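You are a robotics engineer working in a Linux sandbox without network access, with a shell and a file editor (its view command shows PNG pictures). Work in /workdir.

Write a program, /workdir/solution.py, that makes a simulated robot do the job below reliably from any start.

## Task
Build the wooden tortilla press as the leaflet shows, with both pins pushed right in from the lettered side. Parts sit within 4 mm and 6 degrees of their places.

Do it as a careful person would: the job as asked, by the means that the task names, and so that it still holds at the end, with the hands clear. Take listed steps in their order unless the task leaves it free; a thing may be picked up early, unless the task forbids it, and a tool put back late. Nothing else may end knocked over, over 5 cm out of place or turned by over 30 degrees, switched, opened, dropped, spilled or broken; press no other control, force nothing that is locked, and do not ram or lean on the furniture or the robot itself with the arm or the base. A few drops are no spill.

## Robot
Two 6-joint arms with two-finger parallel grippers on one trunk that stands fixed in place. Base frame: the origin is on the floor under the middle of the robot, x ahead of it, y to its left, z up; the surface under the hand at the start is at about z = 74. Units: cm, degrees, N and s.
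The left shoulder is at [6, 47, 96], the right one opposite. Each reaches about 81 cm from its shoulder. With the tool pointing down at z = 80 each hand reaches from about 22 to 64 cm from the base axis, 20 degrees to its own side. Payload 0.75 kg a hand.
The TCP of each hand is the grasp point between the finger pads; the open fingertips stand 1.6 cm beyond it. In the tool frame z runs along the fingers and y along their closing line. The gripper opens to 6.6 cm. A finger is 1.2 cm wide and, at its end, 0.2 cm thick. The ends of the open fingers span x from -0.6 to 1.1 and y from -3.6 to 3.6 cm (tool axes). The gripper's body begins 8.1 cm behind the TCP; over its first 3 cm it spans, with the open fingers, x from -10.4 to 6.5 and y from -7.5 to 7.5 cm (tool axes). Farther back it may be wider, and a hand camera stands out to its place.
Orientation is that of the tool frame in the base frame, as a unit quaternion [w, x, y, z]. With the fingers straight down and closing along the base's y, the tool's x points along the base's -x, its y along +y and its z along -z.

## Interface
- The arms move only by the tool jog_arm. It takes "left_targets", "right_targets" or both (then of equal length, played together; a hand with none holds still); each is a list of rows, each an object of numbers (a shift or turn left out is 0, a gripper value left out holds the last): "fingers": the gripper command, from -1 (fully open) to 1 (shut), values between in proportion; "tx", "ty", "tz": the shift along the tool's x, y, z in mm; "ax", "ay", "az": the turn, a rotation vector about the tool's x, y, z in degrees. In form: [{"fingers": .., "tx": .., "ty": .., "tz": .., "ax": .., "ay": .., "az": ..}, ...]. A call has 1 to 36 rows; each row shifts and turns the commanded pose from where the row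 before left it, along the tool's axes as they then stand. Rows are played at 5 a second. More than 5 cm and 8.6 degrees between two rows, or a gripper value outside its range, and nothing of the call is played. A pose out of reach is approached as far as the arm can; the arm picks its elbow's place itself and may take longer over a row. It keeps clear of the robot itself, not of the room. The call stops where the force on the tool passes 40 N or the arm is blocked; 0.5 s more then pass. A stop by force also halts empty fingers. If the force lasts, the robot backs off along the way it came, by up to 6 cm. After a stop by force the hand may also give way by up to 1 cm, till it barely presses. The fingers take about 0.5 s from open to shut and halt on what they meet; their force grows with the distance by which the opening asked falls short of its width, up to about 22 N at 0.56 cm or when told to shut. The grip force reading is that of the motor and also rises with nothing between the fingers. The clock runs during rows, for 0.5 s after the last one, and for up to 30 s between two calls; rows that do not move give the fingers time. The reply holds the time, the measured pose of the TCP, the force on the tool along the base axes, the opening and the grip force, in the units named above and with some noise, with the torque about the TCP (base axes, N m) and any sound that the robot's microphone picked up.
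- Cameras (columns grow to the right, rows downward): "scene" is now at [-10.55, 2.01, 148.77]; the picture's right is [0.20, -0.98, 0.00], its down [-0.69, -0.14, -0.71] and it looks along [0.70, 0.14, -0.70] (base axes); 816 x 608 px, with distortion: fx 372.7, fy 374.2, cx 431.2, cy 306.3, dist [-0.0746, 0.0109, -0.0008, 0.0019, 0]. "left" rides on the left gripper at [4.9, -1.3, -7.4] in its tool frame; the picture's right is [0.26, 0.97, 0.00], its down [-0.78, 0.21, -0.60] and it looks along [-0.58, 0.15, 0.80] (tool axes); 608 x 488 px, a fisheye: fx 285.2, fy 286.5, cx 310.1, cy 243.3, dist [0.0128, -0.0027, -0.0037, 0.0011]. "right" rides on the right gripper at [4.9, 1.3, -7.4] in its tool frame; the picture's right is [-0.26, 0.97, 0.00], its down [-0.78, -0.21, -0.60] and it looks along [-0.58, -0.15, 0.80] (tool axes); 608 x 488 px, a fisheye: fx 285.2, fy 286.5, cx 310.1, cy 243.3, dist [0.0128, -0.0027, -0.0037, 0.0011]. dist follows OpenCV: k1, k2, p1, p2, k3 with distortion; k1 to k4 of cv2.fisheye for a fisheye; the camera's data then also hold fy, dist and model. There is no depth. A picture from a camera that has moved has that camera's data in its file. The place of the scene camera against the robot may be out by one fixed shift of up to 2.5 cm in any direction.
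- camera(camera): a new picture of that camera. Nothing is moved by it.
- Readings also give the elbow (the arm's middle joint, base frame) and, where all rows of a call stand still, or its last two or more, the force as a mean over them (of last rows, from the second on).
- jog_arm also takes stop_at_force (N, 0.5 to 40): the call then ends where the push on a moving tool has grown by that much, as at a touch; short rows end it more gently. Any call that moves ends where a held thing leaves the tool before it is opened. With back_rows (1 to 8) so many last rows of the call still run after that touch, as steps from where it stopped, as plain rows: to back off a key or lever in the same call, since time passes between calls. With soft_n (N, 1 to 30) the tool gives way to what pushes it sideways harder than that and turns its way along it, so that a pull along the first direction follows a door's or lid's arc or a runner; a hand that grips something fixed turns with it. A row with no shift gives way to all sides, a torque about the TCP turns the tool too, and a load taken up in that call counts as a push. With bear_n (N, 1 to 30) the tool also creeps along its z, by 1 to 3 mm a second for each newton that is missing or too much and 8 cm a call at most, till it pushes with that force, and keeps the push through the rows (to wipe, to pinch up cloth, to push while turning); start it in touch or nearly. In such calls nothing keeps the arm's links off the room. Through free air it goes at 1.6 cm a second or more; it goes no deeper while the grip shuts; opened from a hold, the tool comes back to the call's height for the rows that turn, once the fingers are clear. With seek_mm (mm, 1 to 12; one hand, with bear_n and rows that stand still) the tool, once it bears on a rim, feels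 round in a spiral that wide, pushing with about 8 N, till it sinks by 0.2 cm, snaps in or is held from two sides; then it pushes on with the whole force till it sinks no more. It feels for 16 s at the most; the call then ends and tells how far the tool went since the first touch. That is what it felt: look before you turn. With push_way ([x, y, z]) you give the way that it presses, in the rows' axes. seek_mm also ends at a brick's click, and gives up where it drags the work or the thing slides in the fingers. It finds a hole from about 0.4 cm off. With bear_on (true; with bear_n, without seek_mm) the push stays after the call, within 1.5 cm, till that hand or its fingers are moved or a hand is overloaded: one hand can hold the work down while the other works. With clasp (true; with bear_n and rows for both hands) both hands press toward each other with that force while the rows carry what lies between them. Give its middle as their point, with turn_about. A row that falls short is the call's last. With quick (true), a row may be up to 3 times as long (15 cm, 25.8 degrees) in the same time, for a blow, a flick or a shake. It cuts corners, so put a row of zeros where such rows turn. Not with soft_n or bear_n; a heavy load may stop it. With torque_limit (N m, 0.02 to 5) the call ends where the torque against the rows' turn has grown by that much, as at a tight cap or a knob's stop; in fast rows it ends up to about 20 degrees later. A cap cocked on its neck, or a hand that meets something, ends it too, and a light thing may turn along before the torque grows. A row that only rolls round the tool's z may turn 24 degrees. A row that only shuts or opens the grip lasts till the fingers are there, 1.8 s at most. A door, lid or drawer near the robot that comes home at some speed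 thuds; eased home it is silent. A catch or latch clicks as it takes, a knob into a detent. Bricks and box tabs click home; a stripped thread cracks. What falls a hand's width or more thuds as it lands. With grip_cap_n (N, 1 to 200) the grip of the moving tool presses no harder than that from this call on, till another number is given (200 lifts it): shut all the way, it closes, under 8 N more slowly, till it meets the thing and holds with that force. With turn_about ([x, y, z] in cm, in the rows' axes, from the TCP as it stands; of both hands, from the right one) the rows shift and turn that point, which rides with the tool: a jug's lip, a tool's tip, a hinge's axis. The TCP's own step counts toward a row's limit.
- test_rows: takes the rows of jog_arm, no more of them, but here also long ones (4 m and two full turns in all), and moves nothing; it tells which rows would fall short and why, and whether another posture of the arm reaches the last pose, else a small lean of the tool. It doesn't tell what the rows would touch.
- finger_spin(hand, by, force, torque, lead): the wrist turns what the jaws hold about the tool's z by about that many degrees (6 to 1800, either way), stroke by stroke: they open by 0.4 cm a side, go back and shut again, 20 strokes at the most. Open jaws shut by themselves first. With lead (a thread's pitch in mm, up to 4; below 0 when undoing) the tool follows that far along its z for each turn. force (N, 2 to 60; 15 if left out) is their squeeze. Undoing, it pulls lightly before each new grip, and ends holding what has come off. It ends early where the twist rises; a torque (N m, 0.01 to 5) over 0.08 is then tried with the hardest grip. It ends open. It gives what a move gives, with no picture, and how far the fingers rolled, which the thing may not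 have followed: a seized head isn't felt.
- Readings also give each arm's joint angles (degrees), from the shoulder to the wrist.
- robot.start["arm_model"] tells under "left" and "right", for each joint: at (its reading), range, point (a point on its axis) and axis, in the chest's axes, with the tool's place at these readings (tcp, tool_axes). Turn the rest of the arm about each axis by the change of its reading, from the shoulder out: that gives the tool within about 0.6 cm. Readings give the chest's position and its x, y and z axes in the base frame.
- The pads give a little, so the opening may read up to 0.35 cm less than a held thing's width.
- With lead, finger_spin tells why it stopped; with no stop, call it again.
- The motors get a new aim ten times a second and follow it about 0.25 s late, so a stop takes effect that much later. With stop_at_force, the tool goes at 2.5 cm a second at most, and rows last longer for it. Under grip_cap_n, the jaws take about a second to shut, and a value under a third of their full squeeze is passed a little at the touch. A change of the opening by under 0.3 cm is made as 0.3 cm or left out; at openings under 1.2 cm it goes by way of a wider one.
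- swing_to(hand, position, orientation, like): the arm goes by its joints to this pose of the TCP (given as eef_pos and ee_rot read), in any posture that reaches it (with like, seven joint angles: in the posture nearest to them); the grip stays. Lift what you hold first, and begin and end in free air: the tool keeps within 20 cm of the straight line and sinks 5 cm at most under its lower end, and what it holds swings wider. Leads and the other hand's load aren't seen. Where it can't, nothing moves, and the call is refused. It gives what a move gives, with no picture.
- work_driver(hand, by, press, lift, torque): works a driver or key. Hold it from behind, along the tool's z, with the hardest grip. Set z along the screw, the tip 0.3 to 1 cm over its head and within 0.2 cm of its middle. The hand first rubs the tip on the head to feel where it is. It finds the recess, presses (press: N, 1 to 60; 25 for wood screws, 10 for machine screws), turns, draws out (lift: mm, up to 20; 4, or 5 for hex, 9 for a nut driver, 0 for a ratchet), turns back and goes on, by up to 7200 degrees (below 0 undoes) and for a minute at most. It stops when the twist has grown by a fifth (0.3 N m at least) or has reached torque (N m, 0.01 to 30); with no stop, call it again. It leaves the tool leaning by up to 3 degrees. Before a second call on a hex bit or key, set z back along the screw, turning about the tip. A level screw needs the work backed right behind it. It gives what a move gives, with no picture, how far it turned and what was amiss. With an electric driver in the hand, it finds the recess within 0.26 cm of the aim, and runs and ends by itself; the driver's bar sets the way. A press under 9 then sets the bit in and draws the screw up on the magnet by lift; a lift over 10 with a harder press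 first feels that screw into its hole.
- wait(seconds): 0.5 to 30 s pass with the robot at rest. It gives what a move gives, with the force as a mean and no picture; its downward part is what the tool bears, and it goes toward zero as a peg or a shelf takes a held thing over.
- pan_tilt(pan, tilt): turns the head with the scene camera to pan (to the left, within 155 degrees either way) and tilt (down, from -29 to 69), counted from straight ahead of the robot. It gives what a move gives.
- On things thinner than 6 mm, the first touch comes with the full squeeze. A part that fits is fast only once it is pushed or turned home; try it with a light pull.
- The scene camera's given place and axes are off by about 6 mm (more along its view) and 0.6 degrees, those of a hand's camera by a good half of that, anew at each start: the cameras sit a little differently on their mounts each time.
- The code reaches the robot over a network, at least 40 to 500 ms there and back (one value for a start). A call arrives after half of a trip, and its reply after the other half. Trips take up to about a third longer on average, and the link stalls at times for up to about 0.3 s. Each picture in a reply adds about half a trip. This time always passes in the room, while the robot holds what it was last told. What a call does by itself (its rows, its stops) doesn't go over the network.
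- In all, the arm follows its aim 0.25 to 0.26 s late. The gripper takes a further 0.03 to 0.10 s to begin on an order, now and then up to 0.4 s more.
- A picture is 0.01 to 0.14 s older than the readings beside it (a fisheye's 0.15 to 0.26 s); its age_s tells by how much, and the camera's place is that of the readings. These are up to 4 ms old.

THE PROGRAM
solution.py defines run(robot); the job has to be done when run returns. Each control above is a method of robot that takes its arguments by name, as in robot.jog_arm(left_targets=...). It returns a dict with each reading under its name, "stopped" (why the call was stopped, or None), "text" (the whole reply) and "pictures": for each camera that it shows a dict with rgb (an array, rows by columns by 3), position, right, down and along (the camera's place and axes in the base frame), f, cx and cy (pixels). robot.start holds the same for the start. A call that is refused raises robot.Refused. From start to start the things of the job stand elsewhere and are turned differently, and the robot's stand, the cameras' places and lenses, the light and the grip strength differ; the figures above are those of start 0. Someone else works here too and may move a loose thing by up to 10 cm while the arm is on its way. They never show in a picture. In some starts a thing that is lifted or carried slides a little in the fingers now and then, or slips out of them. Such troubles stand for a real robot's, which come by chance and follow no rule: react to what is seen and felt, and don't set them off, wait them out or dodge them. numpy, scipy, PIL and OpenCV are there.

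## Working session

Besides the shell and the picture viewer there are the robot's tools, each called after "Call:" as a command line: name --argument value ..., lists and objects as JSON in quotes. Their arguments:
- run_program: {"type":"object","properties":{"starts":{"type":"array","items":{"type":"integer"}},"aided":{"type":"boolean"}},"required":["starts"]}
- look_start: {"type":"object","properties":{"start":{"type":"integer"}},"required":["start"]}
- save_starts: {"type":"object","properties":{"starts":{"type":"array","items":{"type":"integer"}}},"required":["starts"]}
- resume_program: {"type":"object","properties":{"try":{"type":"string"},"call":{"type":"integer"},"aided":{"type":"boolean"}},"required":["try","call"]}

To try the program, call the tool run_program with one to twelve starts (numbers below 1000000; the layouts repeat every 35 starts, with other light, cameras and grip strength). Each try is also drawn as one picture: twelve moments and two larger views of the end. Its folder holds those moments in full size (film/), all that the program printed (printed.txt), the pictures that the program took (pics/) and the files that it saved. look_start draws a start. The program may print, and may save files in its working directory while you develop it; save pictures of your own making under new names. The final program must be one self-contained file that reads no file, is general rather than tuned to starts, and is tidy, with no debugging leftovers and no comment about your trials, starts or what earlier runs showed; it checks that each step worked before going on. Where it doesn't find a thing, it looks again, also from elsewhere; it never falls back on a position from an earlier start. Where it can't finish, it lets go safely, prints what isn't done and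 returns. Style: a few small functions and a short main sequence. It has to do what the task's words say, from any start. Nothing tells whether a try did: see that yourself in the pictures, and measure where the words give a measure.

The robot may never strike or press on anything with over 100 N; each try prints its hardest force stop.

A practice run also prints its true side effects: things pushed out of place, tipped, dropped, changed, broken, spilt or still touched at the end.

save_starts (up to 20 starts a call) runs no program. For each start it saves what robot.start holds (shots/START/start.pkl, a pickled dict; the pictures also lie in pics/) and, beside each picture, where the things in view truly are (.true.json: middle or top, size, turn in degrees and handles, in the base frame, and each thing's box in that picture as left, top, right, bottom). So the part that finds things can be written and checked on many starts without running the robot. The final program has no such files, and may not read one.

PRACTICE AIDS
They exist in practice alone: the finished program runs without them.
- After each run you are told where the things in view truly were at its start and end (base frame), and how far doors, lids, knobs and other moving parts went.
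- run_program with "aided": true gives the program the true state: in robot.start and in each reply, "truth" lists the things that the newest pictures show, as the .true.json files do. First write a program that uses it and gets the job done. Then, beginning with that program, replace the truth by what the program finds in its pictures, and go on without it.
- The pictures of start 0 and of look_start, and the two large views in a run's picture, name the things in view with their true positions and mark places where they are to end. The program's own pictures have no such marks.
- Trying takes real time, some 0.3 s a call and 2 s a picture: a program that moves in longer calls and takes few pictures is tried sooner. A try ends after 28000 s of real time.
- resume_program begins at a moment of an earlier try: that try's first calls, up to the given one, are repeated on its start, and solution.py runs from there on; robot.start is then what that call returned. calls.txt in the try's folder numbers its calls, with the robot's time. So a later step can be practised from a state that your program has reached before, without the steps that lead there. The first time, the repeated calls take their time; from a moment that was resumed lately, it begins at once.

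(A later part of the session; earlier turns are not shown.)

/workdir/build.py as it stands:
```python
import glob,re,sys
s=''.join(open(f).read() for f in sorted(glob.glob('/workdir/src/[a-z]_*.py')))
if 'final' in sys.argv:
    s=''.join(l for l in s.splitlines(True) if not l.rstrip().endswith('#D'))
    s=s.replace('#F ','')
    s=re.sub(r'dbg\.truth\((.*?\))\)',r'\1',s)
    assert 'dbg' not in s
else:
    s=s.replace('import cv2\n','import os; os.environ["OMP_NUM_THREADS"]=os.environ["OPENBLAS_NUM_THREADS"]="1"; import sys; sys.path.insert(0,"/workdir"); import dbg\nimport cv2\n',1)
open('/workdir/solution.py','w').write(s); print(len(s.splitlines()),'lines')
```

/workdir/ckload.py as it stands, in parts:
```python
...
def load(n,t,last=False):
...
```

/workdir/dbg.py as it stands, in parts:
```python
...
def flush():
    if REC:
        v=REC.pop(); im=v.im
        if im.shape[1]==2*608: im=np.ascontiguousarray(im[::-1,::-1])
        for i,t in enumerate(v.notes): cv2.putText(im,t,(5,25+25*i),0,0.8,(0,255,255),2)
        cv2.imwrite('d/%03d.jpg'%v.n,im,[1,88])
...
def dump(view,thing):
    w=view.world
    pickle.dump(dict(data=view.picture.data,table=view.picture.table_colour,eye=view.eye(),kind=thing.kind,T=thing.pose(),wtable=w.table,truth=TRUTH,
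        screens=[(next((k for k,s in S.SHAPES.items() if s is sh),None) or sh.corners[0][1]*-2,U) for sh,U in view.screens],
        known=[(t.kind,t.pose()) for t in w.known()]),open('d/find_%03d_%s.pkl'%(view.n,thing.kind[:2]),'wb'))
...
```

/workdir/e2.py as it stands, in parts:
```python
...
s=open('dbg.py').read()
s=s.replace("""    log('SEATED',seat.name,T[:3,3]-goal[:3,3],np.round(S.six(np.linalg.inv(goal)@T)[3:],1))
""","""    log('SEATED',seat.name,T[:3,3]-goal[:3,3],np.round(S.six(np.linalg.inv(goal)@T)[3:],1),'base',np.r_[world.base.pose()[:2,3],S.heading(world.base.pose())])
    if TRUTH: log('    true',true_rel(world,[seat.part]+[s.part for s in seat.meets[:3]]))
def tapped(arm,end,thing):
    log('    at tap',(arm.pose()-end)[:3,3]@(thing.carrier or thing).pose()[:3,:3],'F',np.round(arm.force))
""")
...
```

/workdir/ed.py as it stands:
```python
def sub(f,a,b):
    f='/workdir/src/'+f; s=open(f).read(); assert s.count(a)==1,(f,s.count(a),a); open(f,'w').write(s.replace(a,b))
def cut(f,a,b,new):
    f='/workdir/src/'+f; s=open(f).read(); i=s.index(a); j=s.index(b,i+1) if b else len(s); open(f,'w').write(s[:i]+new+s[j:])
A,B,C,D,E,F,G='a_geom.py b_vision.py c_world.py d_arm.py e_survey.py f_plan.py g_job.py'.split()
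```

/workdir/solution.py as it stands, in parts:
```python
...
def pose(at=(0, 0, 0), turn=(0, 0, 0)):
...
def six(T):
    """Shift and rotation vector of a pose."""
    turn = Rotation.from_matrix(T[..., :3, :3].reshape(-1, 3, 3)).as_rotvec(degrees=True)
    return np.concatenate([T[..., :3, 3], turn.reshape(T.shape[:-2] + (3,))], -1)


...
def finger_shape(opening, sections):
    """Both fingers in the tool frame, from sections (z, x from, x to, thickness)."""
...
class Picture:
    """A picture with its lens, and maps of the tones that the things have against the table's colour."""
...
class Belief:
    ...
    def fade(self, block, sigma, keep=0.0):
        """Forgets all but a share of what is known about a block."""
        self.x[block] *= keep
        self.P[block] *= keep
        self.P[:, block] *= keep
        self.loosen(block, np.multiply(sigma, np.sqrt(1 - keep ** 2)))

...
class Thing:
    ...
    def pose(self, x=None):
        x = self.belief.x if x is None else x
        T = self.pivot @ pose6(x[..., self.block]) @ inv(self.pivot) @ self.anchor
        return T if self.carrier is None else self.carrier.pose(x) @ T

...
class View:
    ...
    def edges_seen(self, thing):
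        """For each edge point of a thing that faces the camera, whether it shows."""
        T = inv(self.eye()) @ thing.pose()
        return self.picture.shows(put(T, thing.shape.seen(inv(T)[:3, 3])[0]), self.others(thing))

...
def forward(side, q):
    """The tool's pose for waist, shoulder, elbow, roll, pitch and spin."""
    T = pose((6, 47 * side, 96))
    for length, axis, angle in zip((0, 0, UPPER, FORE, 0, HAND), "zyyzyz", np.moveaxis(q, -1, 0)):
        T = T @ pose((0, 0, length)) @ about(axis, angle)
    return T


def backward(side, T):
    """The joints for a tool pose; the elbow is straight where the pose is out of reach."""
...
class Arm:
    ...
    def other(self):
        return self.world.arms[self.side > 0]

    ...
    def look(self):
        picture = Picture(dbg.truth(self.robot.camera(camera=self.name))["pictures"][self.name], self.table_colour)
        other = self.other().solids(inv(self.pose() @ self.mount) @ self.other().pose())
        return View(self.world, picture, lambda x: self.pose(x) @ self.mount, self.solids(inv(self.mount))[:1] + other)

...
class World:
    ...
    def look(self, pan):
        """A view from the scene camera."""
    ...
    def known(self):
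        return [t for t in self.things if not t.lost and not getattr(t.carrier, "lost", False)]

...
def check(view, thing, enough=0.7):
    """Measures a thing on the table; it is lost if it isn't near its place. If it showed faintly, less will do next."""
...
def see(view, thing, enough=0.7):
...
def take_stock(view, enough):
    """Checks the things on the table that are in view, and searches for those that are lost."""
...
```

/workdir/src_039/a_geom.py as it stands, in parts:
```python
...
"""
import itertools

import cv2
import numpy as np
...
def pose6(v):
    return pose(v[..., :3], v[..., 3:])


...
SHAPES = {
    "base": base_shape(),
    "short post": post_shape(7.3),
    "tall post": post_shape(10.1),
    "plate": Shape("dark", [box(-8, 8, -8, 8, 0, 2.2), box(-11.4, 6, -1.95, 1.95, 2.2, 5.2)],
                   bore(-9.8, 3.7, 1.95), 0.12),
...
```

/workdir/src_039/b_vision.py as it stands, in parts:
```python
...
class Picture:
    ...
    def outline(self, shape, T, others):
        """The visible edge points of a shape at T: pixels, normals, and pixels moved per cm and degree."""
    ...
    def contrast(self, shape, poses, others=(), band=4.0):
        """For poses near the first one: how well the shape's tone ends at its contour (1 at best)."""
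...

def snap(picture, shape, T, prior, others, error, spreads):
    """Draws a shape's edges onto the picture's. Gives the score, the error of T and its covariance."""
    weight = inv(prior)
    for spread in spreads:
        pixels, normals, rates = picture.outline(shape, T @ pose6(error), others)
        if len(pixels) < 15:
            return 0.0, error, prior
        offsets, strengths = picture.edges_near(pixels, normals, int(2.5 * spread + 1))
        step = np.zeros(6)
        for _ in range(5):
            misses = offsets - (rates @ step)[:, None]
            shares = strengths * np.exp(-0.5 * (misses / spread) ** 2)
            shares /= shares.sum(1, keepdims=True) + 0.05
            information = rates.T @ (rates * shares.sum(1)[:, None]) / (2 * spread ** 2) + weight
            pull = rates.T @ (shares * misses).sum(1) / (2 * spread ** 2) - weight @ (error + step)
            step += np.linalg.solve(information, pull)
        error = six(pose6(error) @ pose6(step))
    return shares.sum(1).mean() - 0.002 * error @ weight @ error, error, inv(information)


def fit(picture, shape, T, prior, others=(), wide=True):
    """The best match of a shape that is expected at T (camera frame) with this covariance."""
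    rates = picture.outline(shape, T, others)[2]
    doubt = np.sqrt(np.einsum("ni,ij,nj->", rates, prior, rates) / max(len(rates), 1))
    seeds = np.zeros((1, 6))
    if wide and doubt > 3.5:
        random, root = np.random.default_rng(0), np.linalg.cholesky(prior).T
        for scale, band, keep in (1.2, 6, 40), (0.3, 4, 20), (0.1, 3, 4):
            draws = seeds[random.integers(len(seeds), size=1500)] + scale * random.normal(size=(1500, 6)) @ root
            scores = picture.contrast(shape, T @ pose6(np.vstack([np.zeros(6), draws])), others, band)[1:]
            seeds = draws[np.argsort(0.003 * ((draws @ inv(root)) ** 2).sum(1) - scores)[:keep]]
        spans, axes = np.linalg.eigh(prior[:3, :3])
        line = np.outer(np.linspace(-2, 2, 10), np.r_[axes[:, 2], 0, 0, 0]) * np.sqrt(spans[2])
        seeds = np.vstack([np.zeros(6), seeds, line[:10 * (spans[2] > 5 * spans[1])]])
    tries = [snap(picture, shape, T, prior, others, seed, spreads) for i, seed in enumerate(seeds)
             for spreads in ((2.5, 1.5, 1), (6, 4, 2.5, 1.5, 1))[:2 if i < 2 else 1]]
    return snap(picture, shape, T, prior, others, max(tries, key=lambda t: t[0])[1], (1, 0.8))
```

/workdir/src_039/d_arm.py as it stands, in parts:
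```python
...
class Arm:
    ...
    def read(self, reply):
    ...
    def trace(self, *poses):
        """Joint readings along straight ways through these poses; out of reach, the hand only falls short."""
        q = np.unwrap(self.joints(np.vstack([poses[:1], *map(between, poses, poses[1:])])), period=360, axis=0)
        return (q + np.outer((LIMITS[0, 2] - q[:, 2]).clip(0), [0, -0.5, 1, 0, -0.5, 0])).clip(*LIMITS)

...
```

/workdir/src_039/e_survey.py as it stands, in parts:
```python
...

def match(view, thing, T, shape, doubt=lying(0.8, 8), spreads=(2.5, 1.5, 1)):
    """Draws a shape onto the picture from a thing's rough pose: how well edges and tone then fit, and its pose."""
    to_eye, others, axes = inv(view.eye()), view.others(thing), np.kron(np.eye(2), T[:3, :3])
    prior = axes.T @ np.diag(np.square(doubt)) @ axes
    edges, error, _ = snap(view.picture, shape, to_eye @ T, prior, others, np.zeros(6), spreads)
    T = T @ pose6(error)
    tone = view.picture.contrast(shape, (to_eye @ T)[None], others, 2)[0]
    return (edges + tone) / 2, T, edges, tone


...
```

```bash
cd /workdir && cut -c1-210 runs/041_start229/log.txt | grep -v "rival" | sed -n 1,110p
```

```text
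   0.0 left mount 0.94 [-0.45 -0.46  0.45 -0.72 -0.82 -0.36]
   0.0 right mount 0.91 [-0.36 -0.12  0.24  2.15 -0.58  0.52]
   9.2 CHECKPOINT
   9.2   find base 0.82 next 0.37 at [50.2 -3.3 75.4] up 1.0 yaw 84 err [ 0.58  0.42 -0.    0.54]
   9.2       pic 0 base 0.91 n 493 e [ 0.03 -0.45 -0.6   0.19  0.13 -0.1 ] sd [0.02 0.1  0.12 0.2  0.27 0.2 ]
   9.2   find leaflet 0.59 next 0.29 at [74.7 16.3 87.2] up 1.0 yaw -8 err None
   9.2       pic 0 leaflet 0.81 n 188 e [ 0.01  0.11 -0.15  0.03  0.25 -0.32] sd [0.1  0.06 0.07 0.16 0.22 0.26]
   9.2   find pin rest 0.84 next 0.56 at [ 51.5 -24.6  74.8] up 1.0 yaw -66 err None
   9.2       pic 0 pin rest 0.82 n 159 e [ 0.04  0.02 -0.07  0.03  0.07 -0.24] sd [0.08 0.09 0.13 0.21 0.19 0.49]
   9.2   find plate 0.92 next 0.67 at [46.7 39.7 76.6] up 1.0 yaw 94 err [ 0.91  0.43 -0.    1.02]
   9.2       pic 0 plate 0.90 n 481 e [ 0.05 -0.07 -0.09  0.    0.01  0.13] sd [0.04 0.08 0.09 0.17 0.13 0.16]
   9.2   find lever 0.95 next 0.79 at [ 72.2 -21.7  75.3] up 1.0 yaw 104 err [1.87 0.72 0.   0.74]
   9.2       pic 0 lever 0.92 n 275 e [ 0.    0.01  0.01 -0.06  0.03 -0.04] sd [0.05 0.1  0.09 0.18 0.13 0.24]
   9.2   find tall post 0.91 next 0.77 at [ 34.8 -12.4  79. ] up 1.0 yaw 156 err [ 1.54  0.29  0.05 -0.23]
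   9.2       pic 0 tall post 0.92 n 170 e [-0.04 -0.01 -0.06 -0.11  0.04 -0.07] sd [0.09 0.03 0.11 0.13 0.16 0.93]
   9.2   find short post 0.92 next 0.91 at [50.2 19.6 77.6] up 1.0 yaw 157 err [1.15 0.54 0.05 0.91]
   9.2       pic 0 short post 0.88 n 176 e [-0.02 -0.02 -0.01 -0.02  0.03  0.27] sd [0.07 0.06 0.07 0.14 0.16 1.16]
   9.2   find pin 0.90 next 0.70 at [ 52.6 -27.6  76.2] up 1.0 yaw 24 err [ 1.84  0.36 -0.    1.01]
   9.2       pic 0 pin 0.95 n 119 e [ 0.   -0.01 -0.01  0.01  0.01 -0.01] sd [0.08 0.08 0.11 0.14 0.16 0.48]
   9.2   find tall post 0.89 next 0.77 at [36.1 -1.4 79.1] up 1.0 yaw -9 err [1.49 0.29 0.05 0.49]
   9.2       pic 0 tall post 0.90 n 173 e [ 0.02  0.01 -0.02  0.11 -0.   -0.56] sd [0.08 0.03 0.09 0.12 0.16 0.94]
   9.2   find short post 0.91 next 0.70 at [42.5 21.9 77.6] up 1.0 yaw 135 err [1.18 0.47 0.05 0.42]
   9.2       pic 0 short post 0.87 n 176 e [-0.01 -0.02 -0.03 -0.03  0.07 -0.41] sd [0.04 0.07 0.08 0.15 0.14 1.2 ]
   9.2   find pin 0.91 next 0.56 at [ 50.  -21.8  76.2] up 1.0 yaw 24 err [ 1.8   0.3  -0.    1.07]
   9.2       pic 0 pin 0.93 n 115 e [ 0.   -0.02 -0.01  0.01  0.01  0.09] sd [0.08 0.07 0.1  0.14 0.16 0.48]
   9.2 vantage left [ 42.89  -2.51  84.88  -0.   -35.    -0.  ]
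  24.9       pic 1 base 0.90 n 360 e [-0.33  1.81 -0.58  1.67  0.73 -0.81] sd [0.01 0.01 0.01 0.08 0.1  0.11]
  24.9       pic 1 short post 0.90 n 133 e [-0.04  0.05 -0.07  0.1   0.1   0.67] sd [0.03 0.09 0.03 0.15 0.14 0.95]
  24.9 vantage left [ 46.68   5.53  83.07 -12.04 -20.85 -59.16]
  31.6       pic 2 base 0.89 n 327 e [-0.07 -0.06  0.26 -0.07  0.4   0.13] sd [0.01 0.02 0.02 0.14 0.07 0.06]
  31.6       pic 2 lever 0.92 n 258 e [-0.07 -0.05 -0.03  0.01 -0.02 -0.37] sd [0.09 0.06 0.04 0.17 0.11 0.21]
  31.6 vantage left [ 46.7    5.53  83.07 -12.04 -20.85 -59.16]
  34.9       pic 3 base 0.90 n 333 e [ 0.01 -0.03  0.01 -0.01  0.01  0.02] sd [0.01 0.01 0.02 0.11 0.06 0.05]
  34.9       pic 3 lever 0.92 n 257 e [-0.01 -0.04 -0.01 -0.01  0.04 -0.  ] sd [0.08 0.06 0.04 0.15 0.11 0.2 ]
  40.6 vantage right [ 43.07  -8.61  83.23   6.02 -22.47  29.59]
  47.0       pic 4 base 0.89 n 316 e [-1.78  0.56 -0.26  0.32  0.17 -2.33] sd [0.01 0.02 0.02 0.12 0.08 0.06]
  47.0   label 1 0.84 0.28
  47.0       pic 4 pin 0.95 n 83 e [-0.05  0.11 -0.02  0.02 -0.03  0.14] sd [0.05 0.08 0.05 0.17 0.18 0.35]
  47.0 vantage right [ 46.16 -12.38  83.23  12.04 -20.85  59.16]
  52.4       pic 5 base 0.85 n 390 e [ 0.18 -0.18  0.26 -0.12 -0.5  -0.08] sd [0.01 0.01 0.01 0.11 0.06 0.05]
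  52.4 vantage right [ 54.36 -15.36  87.82  31.94 -24.51 101.31]
  57.6       pic 6 base 0.88 n 476 e [ 0.06 -0.    0.09 -0.29 -0.11 -0.03] sd [0.01 0.01 0.02 0.11 0.06 0.05]
  57.6       pic 6 tall post 0.93 n 127 e [ 0.17 -0.06 -0.01 -0.16  0.02  0.9 ] sd [0.07 0.02 0.04 0.11 0.17 0.61]
  57.6       pic 6 short post 0.89 n 176 e [-0.1   0.01 -0.04  0.05  0.03 -0.73] sd [0.06 0.1  0.04 0.13 0.16 0.78]
  57.6       pic 6 short post 0.88 n 176 e [-0.01 -0.01 -0.03  0.02  0.04 -0.07] sd [0.1  0.06 0.03 0.13 0.14 0.8 ]
  63.1 CHECKPOINT
  63.1       pic 7 base 0.94 n 460 e [ 0.02  0.2   0.14 -0.08  0.06 -0.05] sd [0.02 0.07 0.08 0.13 0.13 0.13]
  63.1   label 1 1.63 0.58
  63.1       pic 7 pin rest 0.86 n 120 e [-0.01 -0.01 -0.04  0.01  0.03  0.04] sd [0.06 0.07 0.09 0.15 0.13 0.44]
  63.1       pic 7 plate 0.90 n 482 e [-0.01 -0.07 -0.09  0.07 -0.   -0.01] sd [0.04 0.06 0.08 0.13 0.11 0.15]
  63.1       pic 7 lever 0.92 n 275 e [ 0.06  0.05  0.   -0.03  0.04  0.29] sd [0.05 0.08 0.08 0.15 0.12 0.21]
  63.1       pic 7 tall post 0.92 n 172 e [-0.11  0.   -0.01 -0.06 -0.   -0.36] sd [0.07 0.03 0.09 0.12 0.13 0.57]
  63.1       pic 7 short post 0.88 n 176 e [-0.02 -0.02 -0.   -0.01  0.01  0.03] sd [0.06 0.05 0.07 0.13 0.14 0.7 ]
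  63.1       pic 7 pin 0.95 n 119 e [ 0.02 -0.   -0.01  0.    0.01 -0.  ] sd [0.07 0.07 0.08 0.13 0.14 0.39]
  63.1       pic 7 tall post 0.91 n 172 e [ 0.02 -0.   -0.    0.11  0.01 -0.  ] sd [0.07 0.02 0.08 0.11 0.13 0.69]
  63.1       pic 7 short post 0.87 n 176 e [-0.01 -0.02 -0.01 -0.02  0.03  0.07] sd [0.03 0.06 0.07 0.13 0.13 0.72]
  63.1       pic 7 pin 0.93 n 115 e [ 0.02 -0.03 -0.01  0.    0.01 -0.09] sd [0.07 0.06 0.08 0.13 0.14 0.36]
  63.1 plan base here inf best 1.55
  63.1   onward 3.48
  63.1 hop tall post right 0.06 inf [ 33.32 -12.52] [ 29.32 -12.52] [ 0.4  0.   9.   0.  -0.   0. ]
  83.4       pic 8 tall post 0.90 n 162 e [-0.03 -0.1  -0.1  -0.01  0.33  0.04] sd [0.02 0.02 0.05 0.11 0.12 0.32]
  85.8       pic 9 tall post 0.86 n 162 e [-0.04  0.02  0.    0.01  0.04  0.3 ] sd [0.02 0.01 0.03 0.09 0.11 0.27]
  88.8     reach 0.13
  90.9     reach 0.05
  92.2 gripped tall post 2.12 2.20
  94.4       pic 10 tall post 0.87 n 157 e [-0.03  0.03  0.05  1.05  0.25 -0.19] sd [0.02 0.01 0.02 0.09 0.11 0.26]
 102.6       pic 11 tall post 0.93 n 149 e [-0.    0.   -0.02  0.21  0.23 -0.23] sd [0.01 0.01 0.02 0.08 0.1  0.2 ]
 104.6     reach 0.05
 112.0       pic 12 tall post 0.88 n 162 e [-0.03 -0.02 -0.05 -0.17  0.21  0.52] sd [0.02 0.02 0.04 0.1  0.13 0.32]
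 117.1 CHECKPOINT
 117.1 left offsets [-0.68 -0.05  0.14  2.36  0.22 -1.31] [0.16 0.34 0.54 0.18 0.3  0.46] bias [-0.05 -0.05 -0.17 -0.01  0.04  0.06  0.01  0.08 -0.07 -0.06 -0.05  0.07]
 117.1 right offsets [ 0.55  0.32 -0.48 -0.72 -0.26 -0.51] [0.19 0.24 0.36 0.12 0.22 0.39] bias [ 0.05 -0.06  0.29  0.06 -0.17  0.1   0.05 -0.02 -0.03  0.02 -0.17 -0.27]
 117.1 real s 144.64
```

Call:
save_starts --starts '[229]'

```text
shots/229: start.pkl, pics/000_scene.true.json, pics/000_right.true.json, pics/000_left.true.json
```

```bash
cd /workdir && cat runs/040_start229/pics/026_right.json; echo; cat runs/041_start229/pics/026_right.json; ls runs/041_start229/pics | head -30; python3 - <<'EOF'
import cv2,numpy as np
for n in('000_right','000_left','000_scene'):
    a=cv2.imread(f'/workdir/runs/040_start229/pics/{n}.png').astype(int); b=cv2.imread(f'/workdir/runs/041_start229/pics/{n}.png').astype(int); print(n,abs(a-b).mean())
EOF
cat ckload.py | head -40
```

```text
{"position": [36.01, -11.21, 88.13], "right": [-0.2752, 0.9566, 0.0963], "down": [0.5232, 0.0649, 0.8498], "along": [0.8066, 0.2843, -0.5183], "f": 285.2, "cx": 310.1, "cy": 243.3, "fy": 286.5, "dist": [0.0128, -0.0027, -0.0037, 0.0011], "model": "fisheye", "age_s": 0.255}
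{"position": [35.97, -11.16, 88.13], "right": [-0.277, 0.9563, 0.0938], "down": [0.5233, 0.0683, 0.8494], "along": [0.8059, 0.2844, -0.5194], "f": 285.2, "cx": 310.1, "cy": 243.3, "fy": 286.5, "dist": [0.0128, -0.0027, -0.0037, 0.0011], "model": "fisheye", "age_s": 0.249}000_left.json
000_left.png
000_right.json
000_right.png
000_scene.json
000_scene.png
008_scene.json
008_scene.png
013_left.json
013_left.png
017_left.json
017_left.png
020_left.json
020_left.png
026_right.json
026_right.png
030_right.json
030_right.png
034_right.json
034_right.png
038_scene.json
038_scene.png
043_right.json
043_right.png
045_right.json
045_right.png
053_right.json
053_right.png
056_right.json
056_right.png
000_right 0.0
000_left 0.0
000_scene 0.0
import solution as S, dbg, t16, numpy as np, os, pickle, glob
dbg.S=S; dbg.SAVE=False
class F(t16.Fake):
    def camera(s,camera): return dict(truth=s.tr,pictures=s.start['pictures'])
    def pan_tilt(s,**k): pass
def load(n,t,last=False):
    os.chdir('/workdir'); f=F(0); os.chdir('tmp')
    fs=glob.glob('/workdir/tmp/ck/%s_*.pkl'%n); p=min(fs,key=lambda f:abs(float(f[:-4].split('_')[-1])-t)); st=pickle.load(open(p,'rb'))
    w=S.World(f); obj=w.things+w.arms
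    for o,d in zip(obj,st['things']+st['arms']): o.__dict__.update(d)
    for a in w.arms: a.robot=f
    for t,c in zip(w.things,st['carriers']): t.carrier=None if c is None else obj[c]
    for s,p in zip(w.seats,st['parts']): s.part=None if p is None else obj[p]
    w.belief.x,w.belief.P=st['x'],st['P']; w.__dict__.update(st['world'])
    return w
```

```bash
cd /workdir && cat > t82.py <<'EOF'
# replays the first survey and bearings of a try from its pictures
import sys,pickle,json,glob,os,cv2,numpy as np
import solution as S, dbg
run=sys.argv[1]; n=run.split('start')[-1]; dbg.S=S; dbg.SAVE=True
st=pickle.load(open(f'shots/{n}/start.pkl','rb'))
def pic(f):
    d=json.load(open(f[:-4]+'.json')); d['rgb']=cv2.imread(f)[...,::-1].copy(); return d
files=sorted(glob.glob(f'/workdir/runs/{run}/pics/*.png'))
for c in('left','right','scene'): st['pictures'][c]=pic(f'/workdir/runs/{run}/pics/000_{c}.png')
files=[f for f in files if '000_' not in f]
os.makedirs('tmp/rp/d',exist_ok=True); os.chdir('tmp/rp'); open('log.txt','w')
class R:
    start=st; cur=None
    def camera(s,camera): return dict(pictures={camera:s.cur})
    def pan_tilt(s,**k): pass
r=R(); w=S.World(r)
nom={a.name:np.linalg.inv(S.forward(a.side,a.q))@S.Picture(st['pictures'][a.name]).pose for a in w.arms}
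for a in w.arms: a.q=S.backward(a.side,S.pose((30,55*a.side,105))@S.DOWN)
for f in files[:int(sys.argv[2])]:
    c=f[:-4].split('_')[-1]; r.cur=pic(f); dbg.log('FILE',f[-14:])
    if c=='scene':
        S.take_stock(w.look(0),0.8); continue
    a=w.arms[c=='right']; a.other().q=S.backward(-a.side,S.pose((30,-55*a.side,105))@S.DOWN)
    a.q=S.backward(a.side,S.Picture(r.cur,a.table_colour).pose@np.linalg.inv(nom[c])); w.belief.fade(a.slack,a.SLACK,0.3)
    v=a.look()
    try: S.see(v,w.base)
    except S.Trouble as e: dbg.log('TROUBLE',e); pickle.dump((v.picture.data,w.belief.x,w.belief.P),open('bad.pkl','wb')); continue
    for t in w.known():
        if t.kind not in('base','leaflet') and v.edges_seen(t).mean()>0.7: S.check(v,t)
dbg.flush()
EOF
python3 t82.py 040_start229 10; grep -v "rival" tmp/rp/log.txt | cut -c1-170 | grep -v "pic 0\|find"
```

```text
   0.0 left mount 0.94 [-0.45 -0.46  0.45 -0.72 -0.82 -0.36]
   0.0 right mount 0.91 [-0.36 -0.12  0.24  2.15 -0.58  0.52]
   0.0 FILE /008_scene.png
   0.0 FILE s/013_left.png
   0.0       pic 1 base 0.90 n 366 e [-0.36  1.75 -0.47  1.64  0.7  -0.86] sd [0.01 0.01 0.01 0.08 0.1  0.1 ]
   0.0   label 1 1.61 0.49
   0.0       pic 1 short post 0.91 n 133 e [-0.03  0.06 -0.06  0.1   0.06  0.46] sd [0.03 0.09 0.03 0.15 0.14 0.94]
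   0.0 FILE s/017_left.png
   0.0       pic 2 base 0.90 n 325 e [-0.21  0.04  0.23 -0.05  0.45  0.27] sd [0.01 0.02 0.02 0.14 0.07 0.05]
   0.0       pic 2 lever 0.92 n 258 e [-0.03 -0.07 -0.03 -0.   -0.01 -0.24] sd [0.09 0.06 0.04 0.16 0.11 0.21]
   0.0 FILE s/020_left.png
   0.0       pic 3 base 0.90 n 337 e [ 0.03 -0.    0.06  0.02 -0.    0.02] sd [0.01 0.02 0.02 0.12 0.06 0.05]
   0.0       pic 3 lever 0.92 n 257 e [-0.01 -0.03 -0.02 -0.    0.01 -0.09] sd [0.08 0.06 0.04 0.15 0.11 0.2 ]
   0.0 FILE /026_right.png
   0.0       pic 4 base 0.62 n 317 e [-1.79 -0.55 -0.56  2.59  0.96 -2.84] sd [0.01 0.02 0.03 0.15 0.1  0.08]
   0.0       pic 4 base 0.63 n 317 e [-1.76 -0.51 -0.49  2.88  0.78 -2.81] sd [0.01 0.02 0.03 0.14 0.1  0.08]
   0.0 TROUBLE the base is not where it was
   0.0 FILE /030_scene.png
   0.0       pic 5 pin rest 0.86 n 119 e [ 0.04  0.01 -0.06  0.01  0.02  0.12] sd [0.08 0.08 0.12 0.16 0.14 0.44]
   0.0       pic 5 plate 0.90 n 482 e [ 0.05 -0.06 -0.06  0.07 -0.04 -0.02] sd [0.04 0.07 0.08 0.14 0.11 0.15]
   0.0       pic 5 lever 0.92 n 275 e [-0.01  0.03  0.05 -0.05  0.08  0.2 ] sd [0.05 0.09 0.09 0.16 0.12 0.21]
   0.0       pic 5 tall post 0.93 n 171 e [ 0.03  0.01 -0.01  0.06 -0.    0.05] sd [0.08 0.03 0.1  0.12 0.14 0.69]
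   0.0       pic 5 short post 0.88 n 176 e [-0.01 -0.07  0.   -0.01  0.01 -0.26] sd [0.06 0.05 0.08 0.13 0.14 0.76]
   0.0       pic 5 pin 0.95 n 119 e [ 0.02 -0.03 -0.01  0.    0.   -0.03] sd [0.08 0.07 0.1  0.13 0.15 0.39]
   0.0       pic 5 tall post 0.92 n 172 e [ 0.01  0.01 -0.    0.04  0.01 -0.39] sd [0.07 0.03 0.09 0.11 0.14 0.7 ]
   0.0       pic 5 short post 0.87 n 176 e [-0.01 -0.03 -0.02 -0.01  0.05 -0.08] sd [0.04 0.07 0.08 0.13 0.13 0.88]
   0.0       pic 5 pin 0.94 n 115 e [ 0.01 -0.02 -0.01  0.    0.01 -0.02] sd [0.07 0.06 0.09 0.13 0.14 0.39]
   0.0       pic 5 base 0.94 n 459 e [-0.01  0.09  0.13 -0.07  0.06 -0.04] sd [0.02 0.06 0.06 0.12 0.11 0.13]
   0.0 FILE s/034_left.png
   0.0       pic 6 base 0.92 n 365 e [ 0.02 -0.01 -0.07 -0.22 -0.28  0.  ] sd [0.01 0.01 0.01 0.07 0.09 0.1 ]
   0.0   label 1 1.66 0.54
   0.0       pic 6 short post 0.91 n 157 e [-0.07  0.03 -0.07  0.11  0.1  -0.5 ] sd [0.02 0.08 0.03 0.15 0.13 0.55]
   0.0       pic 6 pin 0.95 n 83 e [-0.03  0.13 -0.02  0.02 -0.01  0.06] sd [0.05 0.09 0.04 0.13 0.14 0.42]
   0.0 FILE s/038_left.png
   0.0       pic 7 base 0.90 n 329 e [-0.01  0.12  0.03  0.04 -0.09  0.16] sd [0.01 0.01 0.02 0.12 0.06 0.06]
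   0.0       pic 7 lever 0.92 n 258 e [-0.04 -0.11 -0.02 -0.03 -0.   -0.13] sd [0.08 0.06 0.04 0.15 0.11 0.21]
   0.0 FILE s/041_left.png
   0.0       pic 8 base 0.90 n 341 e [-0.03  0.02  0.04  0.03 -0.02  0.01] sd [0.01 0.01 0.02 0.12 0.06 0.05]
   0.0       pic 8 lever 0.92 n 257 e [-0.04 -0.   -0.   -0.03  0.03 -0.06] sd [0.08 0.06 0.04 0.15 0.11 0.21]
   0.0 FILE /047_right.png
   0.0       pic 9 base 0.89 n 321 e [-1.6   0.54 -0.28  0.37  0.08 -2.49] sd [0.01 0.02 0.02 0.11 0.08 0.06]
   0.0   label 1 0.83 0.27
   0.0       pic 9 pin 0.91 n 83 e [-0.01 -0.2  -0.05  0.06 -0.05  0.45] sd [0.05 0.07 0.05 0.17 0.18 0.32]
```

Call:
save_starts --starts '[222,223,224,225,226,227,228,230,231,232,233]'

```text
shots/222: start.pkl, pics/000_scene.true.json, pics/000_right.true.json, pics/000_left.true.json
shots/223: start.pkl, pics/000_scene.true.json, pics/000_right.true.json, pics/000_left.true.json
shots/224: start.pkl, pics/000_scene.true.json, pics/000_right.true.json, pics/000_left.true.json
shots/225: start.pkl, pics/000_scene.true.json, pics/000_right.true.json, pics/000_left.true.json
shots/226: start.pkl, pics/000_scene.true.json, pics/000_right.true.json, pics/000_left.true.json
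shots/227: start.pkl, pics/000_scene.true.json, pics/000_right.true.json, pics/000_left.true.json
shots/228: start.pkl, pics/000_scene.true.json, pics/000_right.true.json, pics/000_left.true.json
shots/230: start.pkl, pics/000_scene.true.json, pics/000_right.true.json, pics/000_left.true.json
shots/231: start.pkl, pics/000_scene.true.json, pics/000_right.true.json, pics/000_left.true.json
shots/232: start.pkl, pics/000_scene.true.json, pics/000_right.true.json, pics/000_left.true.json
shots/233: start.pkl, pics/000_scene.true.json, pics/000_right.true.json, pics/000_left.true.json
```

```bash
cd /workdir && python3 - <<'EOF'
s=open('t82.py').read()
s=s.replace("r=R(); w=S.World(r)","""r=R(); w=S.World(r)
_fit=S.fit; CASES=[]
def fit(picture,shape,T,prior,others=(),wide=True):
    res=_fit(picture,shape,T,prior,others,wide)
    if shape is S.SHAPES['base'] and picture.data['model']=='fisheye' and prior[3:,3:].trace()>4 and res[0]>0.8:
        CASES.append((picture.data,picture.table_colour,T@S.pose6(res[1]),prior,[(next((k for k,s in S.SHAPES.items() if s is sh),None) or sh.corners[0][1]*-2,U) for sh,U in others],res[0]))
    return res
S.fit=fit""").replace("dbg.flush()","dbg.flush(); pickle.dump(CASES,open(f'/workdir/tmp/bench_{n}.pkl','wb')); print(n,len(CASES))")
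open('t83.py','w').write(s)
EOF
grep -n "others" t7*.py | head -5; for n in 222 223 224 225 226 227 228 230 231 232 233; do echo $n; done | xargs -P2 -I{} python3 t83.py 040_start{} 5; python3 t83.py 040_start229 10
```

```text
t73.py:4:    others=[(S.SHAPES[k] if isinstance(k,str) else S.finger_shape(k,S.FINGER),U) for k,U in d['others'] if isinstance(k,str) or 0<k<7]
t73.py:6:        r=S.fit(P,S.SHAPES[d['kind']],d['T'],d['prior']+np.diag(np.square(doubt)),others)
223 1
222 1
225 2
224 2
226 2
228 2
230 2
231 1
232 1
233 2
229 2Traceback (most recent call last):
  File "/workdir/t83.py", line 33, in <module>
    try: S.see(v,w.base)
         ~~~~~^^^^^^^^^^
  File "/workdir/solution.py", line 1377, in see
    check(view, thing, enough)
    ~~~~~^^^^^^^^^^^^^^^^^^^^^
  File "/workdir/solution.py", line 1368, in check
    shows = view.measure(thing, *doubts, enough=min(enough, 0.57) if thing.faint else enough)
  File "/workdir/solution.py", line 486, in measure
    T, J, prior = belief.expect(lambda x: inv(self.eye_of(x)) @ thing.pose(x))
                  ~~~~~~~~~~~~~^^^^^^^^^^^^^^^^^^^^^^^^^^^^^^^^^^^^^^^^^^^^^^^
  File "/workdir/solution.py", line 396, in expect
    T = pose_of(self.x)
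  File "/workdir/solution.py", line 486, in <lambda>
    T, J, prior = belief.expect(lambda x: inv(self.eye_of(x)) @ thing.pose(x))
                                                                ~~~~~~~~~~^^^
  File "/workdir/solution.py", line 444, in pose
    T = self.pivot @ pose6(x[..., self.block]) @ inv(self.pivot) @ self.anchor
        ~~~~~~~~~~~^~~~~~~~~~~~~~~~~~~~~~~~~~~
ValueError: matmul: Input operand 0 does not have enough dimensions (has 0, gufunc core with signature (n?,k),(k,m?)->(n?,m?) requires 1)
```

```bash
cd /workdir && cat > t84.py <<'EOF'
import sys,pickle,glob,time,numpy as np
import solution as S
from multiprocessing import Pool
cases=[c for f in sorted(glob.glob('tmp/bench_*.pkl')) for c in pickle.load(open(f,'rb'))]
SC=float(sys.argv[1]); N=int(sys.argv[2])
def one(i):
    data,tc,T,prior,oth,sc=cases[i]; P=S.Picture(data,tc)
    others=[(S.SHAPES[k] if isinstance(k,str) else S.finger_shape(k,S.FINGER),U) for k,U in oth if isinstance(k,str) or 0<k<7]
    rng=np.random.default_rng(i); res=[]; t=time.process_time()
    for _ in range(N):
        e=SC*rng.multivariate_normal(np.zeros(6),prior); U=T@np.linalg.inv(S.pose6(e))
        s,err,_=S.fit(P,S.SHAPES['base'],U,prior,others)
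        res.append((s,np.linalg.norm(S.six(np.linalg.inv(T)@U@S.pose6(err))[:3])))
    res=np.array(res); bad=res[:,1]>0.15
    return i,sc,bad.sum(),np.round(res[bad,0],2),(time.process_time()-t)/N
with Pool(2) as p: out=p.map(one,range(len(cases)),1)
for o in out: print(o[0],'%.2f'%o[1],o[2],o[3],'%.2fs'%o[4])
print('missed',sum(o[2] for o in out),'of',N*len(out))
EOF
OMP_NUM_THREADS=1 python3 t84.py 1.0 20
```

```text
0 0.92 0 [] 0.09s
1 0.89 0 [] 0.10s
2 0.91 0 [] 0.09s
3 0.85 0 [] 0.09s
4 0.85 0 [] 0.09s
5 0.86 0 [] 0.09s
6 0.90 0 [] 0.08s
7 0.93 0 [] 0.09s
8 0.85 0 [] 0.09s
9 0.86 0 [] 0.09s
10 0.90 0 [] 0.09s
11 0.89 1 [0.6] 0.09s
12 0.87 0 [] 0.09s
13 0.82 1 [0.59] 0.09s
14 0.85 0 [] 0.10s
15 0.88 1 [0.54] 0.09s
16 0.92 1 [0.52] 0.09s
17 0.92 1 [0.58] 0.08s
missed 5 of 360
```

```bash
cd /workdir && OMP_NUM_THREADS=1 python3 t84.py 1.6 30 | tail -19; python3 - <<'EOF'
from ed import *
cut(B,"def fit(picture","",'''def fit(picture, shape, T, prior, others=(), wide=True):
    """The best match of a shape that is expected at T (camera frame) with this covariance."""
    rates, seeds = picture.outline(shape, T, others)[2], np.zeros((1, 6))
    doubt = np.sqrt(np.einsum("ni,ij,nj->", rates, prior, rates) / max(len(rates), 1)) * wide
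    random, root = np.random.default_rng(), np.linalg.cholesky(prior).T
    if doubt > 3.5:
        for scale, band, keep in (1.2, 6, 40), (0.3, 4, 20), (0.1, 3, 4):
            draws = seeds[random.integers(len(seeds), size=1500)] + scale * random.normal(size=(1500, 6)) @ root
            scores = picture.contrast(shape, T @ pose6(np.vstack([np.zeros(6), draws])), others, band)[1:]
            seeds = draws[np.argsort(0.003 * ((draws @ inv(root)) ** 2).sum(1) - scores)[:keep]]
        spans, axes = np.linalg.eigh(prior[:3, :3])
        line = np.outer(np.linspace(-2, 2, 10), np.r_[axes[:, 2], 0, 0, 0]) * np.sqrt(spans[2])
        seeds = np.vstack([np.zeros(6), seeds, line[:10 * (spans[2] > 5 * spans[1])]])
    tries = [snap(picture, shape, T, prior, others, seed, spreads) for i, seed in enumerate(seeds)
             for spreads in (NEAR, FAR)[:2 if i < 2 else 1]]
    for _ in range(40 * (doubt > 10)):
        score, error, _ = max(tries, key=lambda t: t[0])
        if 0.4 < score < 0.75:
            tries.append(snap(picture, shape, T, prior, others, error + 0.4 * random.normal(size=6) @ root, FAR))
    return snap(picture, shape, T, prior, others, max(tries, key=lambda t: t[0])[1], (1, 0.8))
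''')
sub(B,"def snap(picture, shape","NEAR, FAR = (2.5, 1.5, 1), (6, 4, 2.5, 1.5, 1)\n\n\ndef snap(picture, shape")
sub(E,"spreads=(2.5, 1.5, 1))","spreads=NEAR)")
EOF
python3 build.py;  OMP_NUM_THREADS=1 python3 t84.py 1.0 20 | tail -1; OMP_NUM_THREADS=1 python3 t84.py 1.6 30
```

```text
0 0.92 1 [0.72] 0.09s
1 0.89 1 [0.7] 0.09s
2 0.91 2 [0.56 0.38] 0.09s
3 0.85 3 [0.44 0.31 0.41] 0.09s
4 0.85 4 [0.42 0.51 0.41 0.6 ] 0.09s
5 0.86 0 [] 0.09s
6 0.90 3 [0.39 0.42 0.55] 0.08s
7 0.93 2 [0.53 0.46] 0.09s
8 0.85 5 [0.41 0.46 0.35 0.38 0.38] 0.09s
9 0.86 2 [0.37 0.31] 0.09s
10 0.90 2 [0.54 0.64] 0.08s
11 0.89 3 [0.59 0.52 0.51] 0.09s
12 0.87 3 [0.45 0.37 0.39] 0.09s
13 0.82 5 [0.27 0.4  0.54 0.63 0.36] 0.09s
14 0.85 2 [0.47 0.4 ] 0.10s
15 0.88 4 [0.52 0.5  0.36 0.5 ] 0.09s
16 0.92 6 [0.48 0.52 0.45 0.3  0.44 0.55] 0.09s
17 0.92 11 [0.51 0.38 0.51 0.57 0.57 0.45 0.49 0.51 0.59 0.58 0.49] 0.08s
missed 59 of 540
1934 lines
missed 1 of 360
0 0.92 0 [] 0.09s
1 0.89 0 [] 0.09s
2 0.91 1 [0.35] 0.09s
3 0.85 2 [0.37 0.23] 0.09s
4 0.85 1 [0.45] 0.11s
5 0.86 0 [] 0.09s
6 0.90 3 [0.33 0.49 0.56] 0.12s
7 0.93 0 [] 0.11s
8 0.85 1 [0.36] 0.09s
9 0.86 2 [0.36 0.32] 0.09s
10 0.90 2 [0.35 0.64] 0.10s
11 0.89 1 [0.54] 0.10s
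12 0.87 1 [0.45] 0.11s
13 0.82 4 [0.26 0.4  0.73 0.4 ] 0.12s
14 0.85 1 [0.34] 0.10s
15 0.88 3 [0.46 0.47 0.33] 0.13s
16 0.92 3 [0.34 0.42 0.42] 0.12s
17 0.92 3 [0.83 0.48 0.8 ] 0.11s
missed 28 of 540
```

```bash
cd /workdir && sed -i 's/if 0.4 < score < 0.75:/if 0.3 < score < 0.75:/; s/error + 0.4 \* random.normal(size=6)/error + 0.6 * random.normal(size=6)/' src/b_vision.py && python3 build.py && OMP_NUM_THREADS=1 python3 t84.py 1.0 20 | tail -1; OMP_NUM_THREADS=1 python3 t84.py 1.6 30 | tail -1; ls runs/03[2-59]*/d/[0-9]*_*.pkl | wc -l; cat > t85.py <<'EOF'
import sys,pickle,glob,numpy as np
import solution as S
from multiprocessing import Pool
fs=sorted(glob.glob('runs/03[2-59]*/d/[0-9]*_*.pkl'))
def one(f):
    d=pickle.load(open(f,'rb'))
    if d['score']>0.7 or d['prior'] is None: return None
    P=S.Picture(d['data'],d['table']); sh=S.SHAPES[d['kind']]
    others=[(S.SHAPES[k] if isinstance(k,str) else S.finger_shape(k,S.FINGER),U) for k,U in d['others'] if isinstance(k,str) or 0<k<7]
    rates=P.outline(sh,d['T'],others)[2]; doubt=np.sqrt(np.einsum("ni,ij,nj->",rates,d['prior'],rates)/max(len(rates),1))
    if doubt<=10: return None
    s,e,_=S.fit(P,sh,d['T'],d['prior'],others)
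    return f,d['kind'],round(d['score'],2),round(s,2),round(doubt),len(rates),np.round(d['error'],1),np.round(e,1)
with Pool(2) as p: out=[o for o in p.map(one,fs,8) if o]
print(len(out))
for o in out:
    if o[3]>0.6 and o[3]>o[2]+0.03: print(*o)
EOF
OMP_NUM_THREADS=1 python3 t85.py
```

```text
1934 lines
missed 0 of 360
missed 16 of 540
2965
49
runs/032_start116/d/253_2.pkl plate 0.59 0.66 14 164 [ 0.2 -0.1  0.2  1.1 -0.7 -0.7] [-0.1 -1.1 -0.2  0.3  0.6  1. ]
runs/032_start116/d/253_3.pkl plate 0.59 0.67 42 164 [ 0.2 -0.1  0.2  1.1 -0.7 -0.7] [-0.  -1.1 -0.1  0.3  0.6  1. ]
runs/032_start121/d/206_2.pkl plate 0.64 0.68 13 175 [-0.1 -0.3  0.1  0.1  0.   1.1] [ 0.1 -0.3  0.   0.5  0.2  0.8]
runs/032_start121/d/206_3.pkl plate 0.64 0.68 39 175 [-0.1 -0.3  0.   0.3  0.1  1. ] [ 0.1 -0.3  0.   0.5  0.2  0.8]
runs/033_start129/d/014_2.pkl base 0.61 0.65 26 196 [ 0.1  0.5 -0.2 -0.4 -1.8 -3.1] [ 0.   0.6  0.1  0.5  0.1 -3.5]
runs/033_start130/d/090_2.pkl plate 0.26 0.77 17 274 [-0.8 -3.7 -0.2 -0.4  0.5 -0. ] [-0.7 -5.6 -0.3  0.4 -0.2  1. ]
runs/033_start131/d/010_2.pkl tall post 0.51 0.74 14 160 [ 0.2  0.3 -2.2  1.6 -2.6 -3.5] [ 0.7 -0.1 -2.6  0.4 -4.4  0.3]
runs/033_start131/d/011_2.pkl tall post 0.55 0.65 14 160 [ 0.3  0.3 -1.7  1.4 -4.  -0.1] [ 0.5 -0.1 -1.6 -1.2 -7.  -0. ]
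runs/033_start135/d/001_1.pkl base 0.65 0.87 24 391 [ 3.1  1.  -0.4  4.7 -1.   1.9] [ 3.1  1.5 -0.4  3.  -1.2  0.4]
runs/033_start136/d/195_3.pkl plate 0.61 0.77 42 163 [ 0.2 -0.1  0.2 -0.1 -0.3 -1.4] [-0.1  0.  -0.   0.1 -0.1 -0. ]
runs/034_start148/d/074_3.pkl base 0.69 0.78 53 149 [ 0.3 -0.   0.1 -0.2  0.3  0.3] [ 0.1 -0.   0.  -0.1 -0.1  0. ]
```

```bash
cd /workdir && python3 - <<'EOF'
from ed import *
cut(B,"    for _ in range(40 * (doubt > 10)):","",'''    best = rival = max(tries, key=itemgetter(0))
    for jump in 0.6 * random.normal(size=(40 * (doubt > 10), 6)) @ root:
        if 0.3 < rival[0] < 0.8:
            rival = max(rival, snap(picture, shape, T, prior, others, rival[1] + jump, FAR), key=itemgetter(0))
    return snap(picture, shape, T, prior, others, (rival if rival[0] > 0.8 else best)[1], (1, 0.8))
''')
sub(A,"import itertools\n","import itertools\nfrom operator import itemgetter\n")
EOF
grep -n "lambda [a-z]*: [a-z]*\[0\]" src/*.py; python3 build.py && OMP_NUM_THREADS=1 python3 t84.py 1.0 20 | tail -1; OMP_NUM_THREADS=1 python3 t84.py 1.6 30 | tail -1;  OMP_NUM_THREADS=1 python3 t85.py
```

```text
src/c_world.py:125:        score, loosened, *result = max(fits, key=lambda f: f[0])
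src/f_plan.py:135:    return min(ways, key=lambda way: way[0])
1935 lines
missed 1 of 360
missed 20 of 540
49
runs/032_start121/d/206_2.pkl plate 0.64 0.68 13 175 [-0.1 -0.3  0.1  0.1  0.   1.1] [ 0.1 -0.3  0.   0.5  0.2  0.7]
runs/033_start135/d/001_1.pkl base 0.65 0.87 24 391 [ 3.1  1.  -0.4  4.7 -1.   1.9] [ 3.1  1.5 -0.4  3.  -1.2  0.4]
runs/034_start148/d/074_3.pkl base 0.69 0.78 53 149 [ 0.3 -0.   0.1 -0.2  0.3  0.3] [ 0.1 -0.   0.  -0.1 -0.1  0. ]
```

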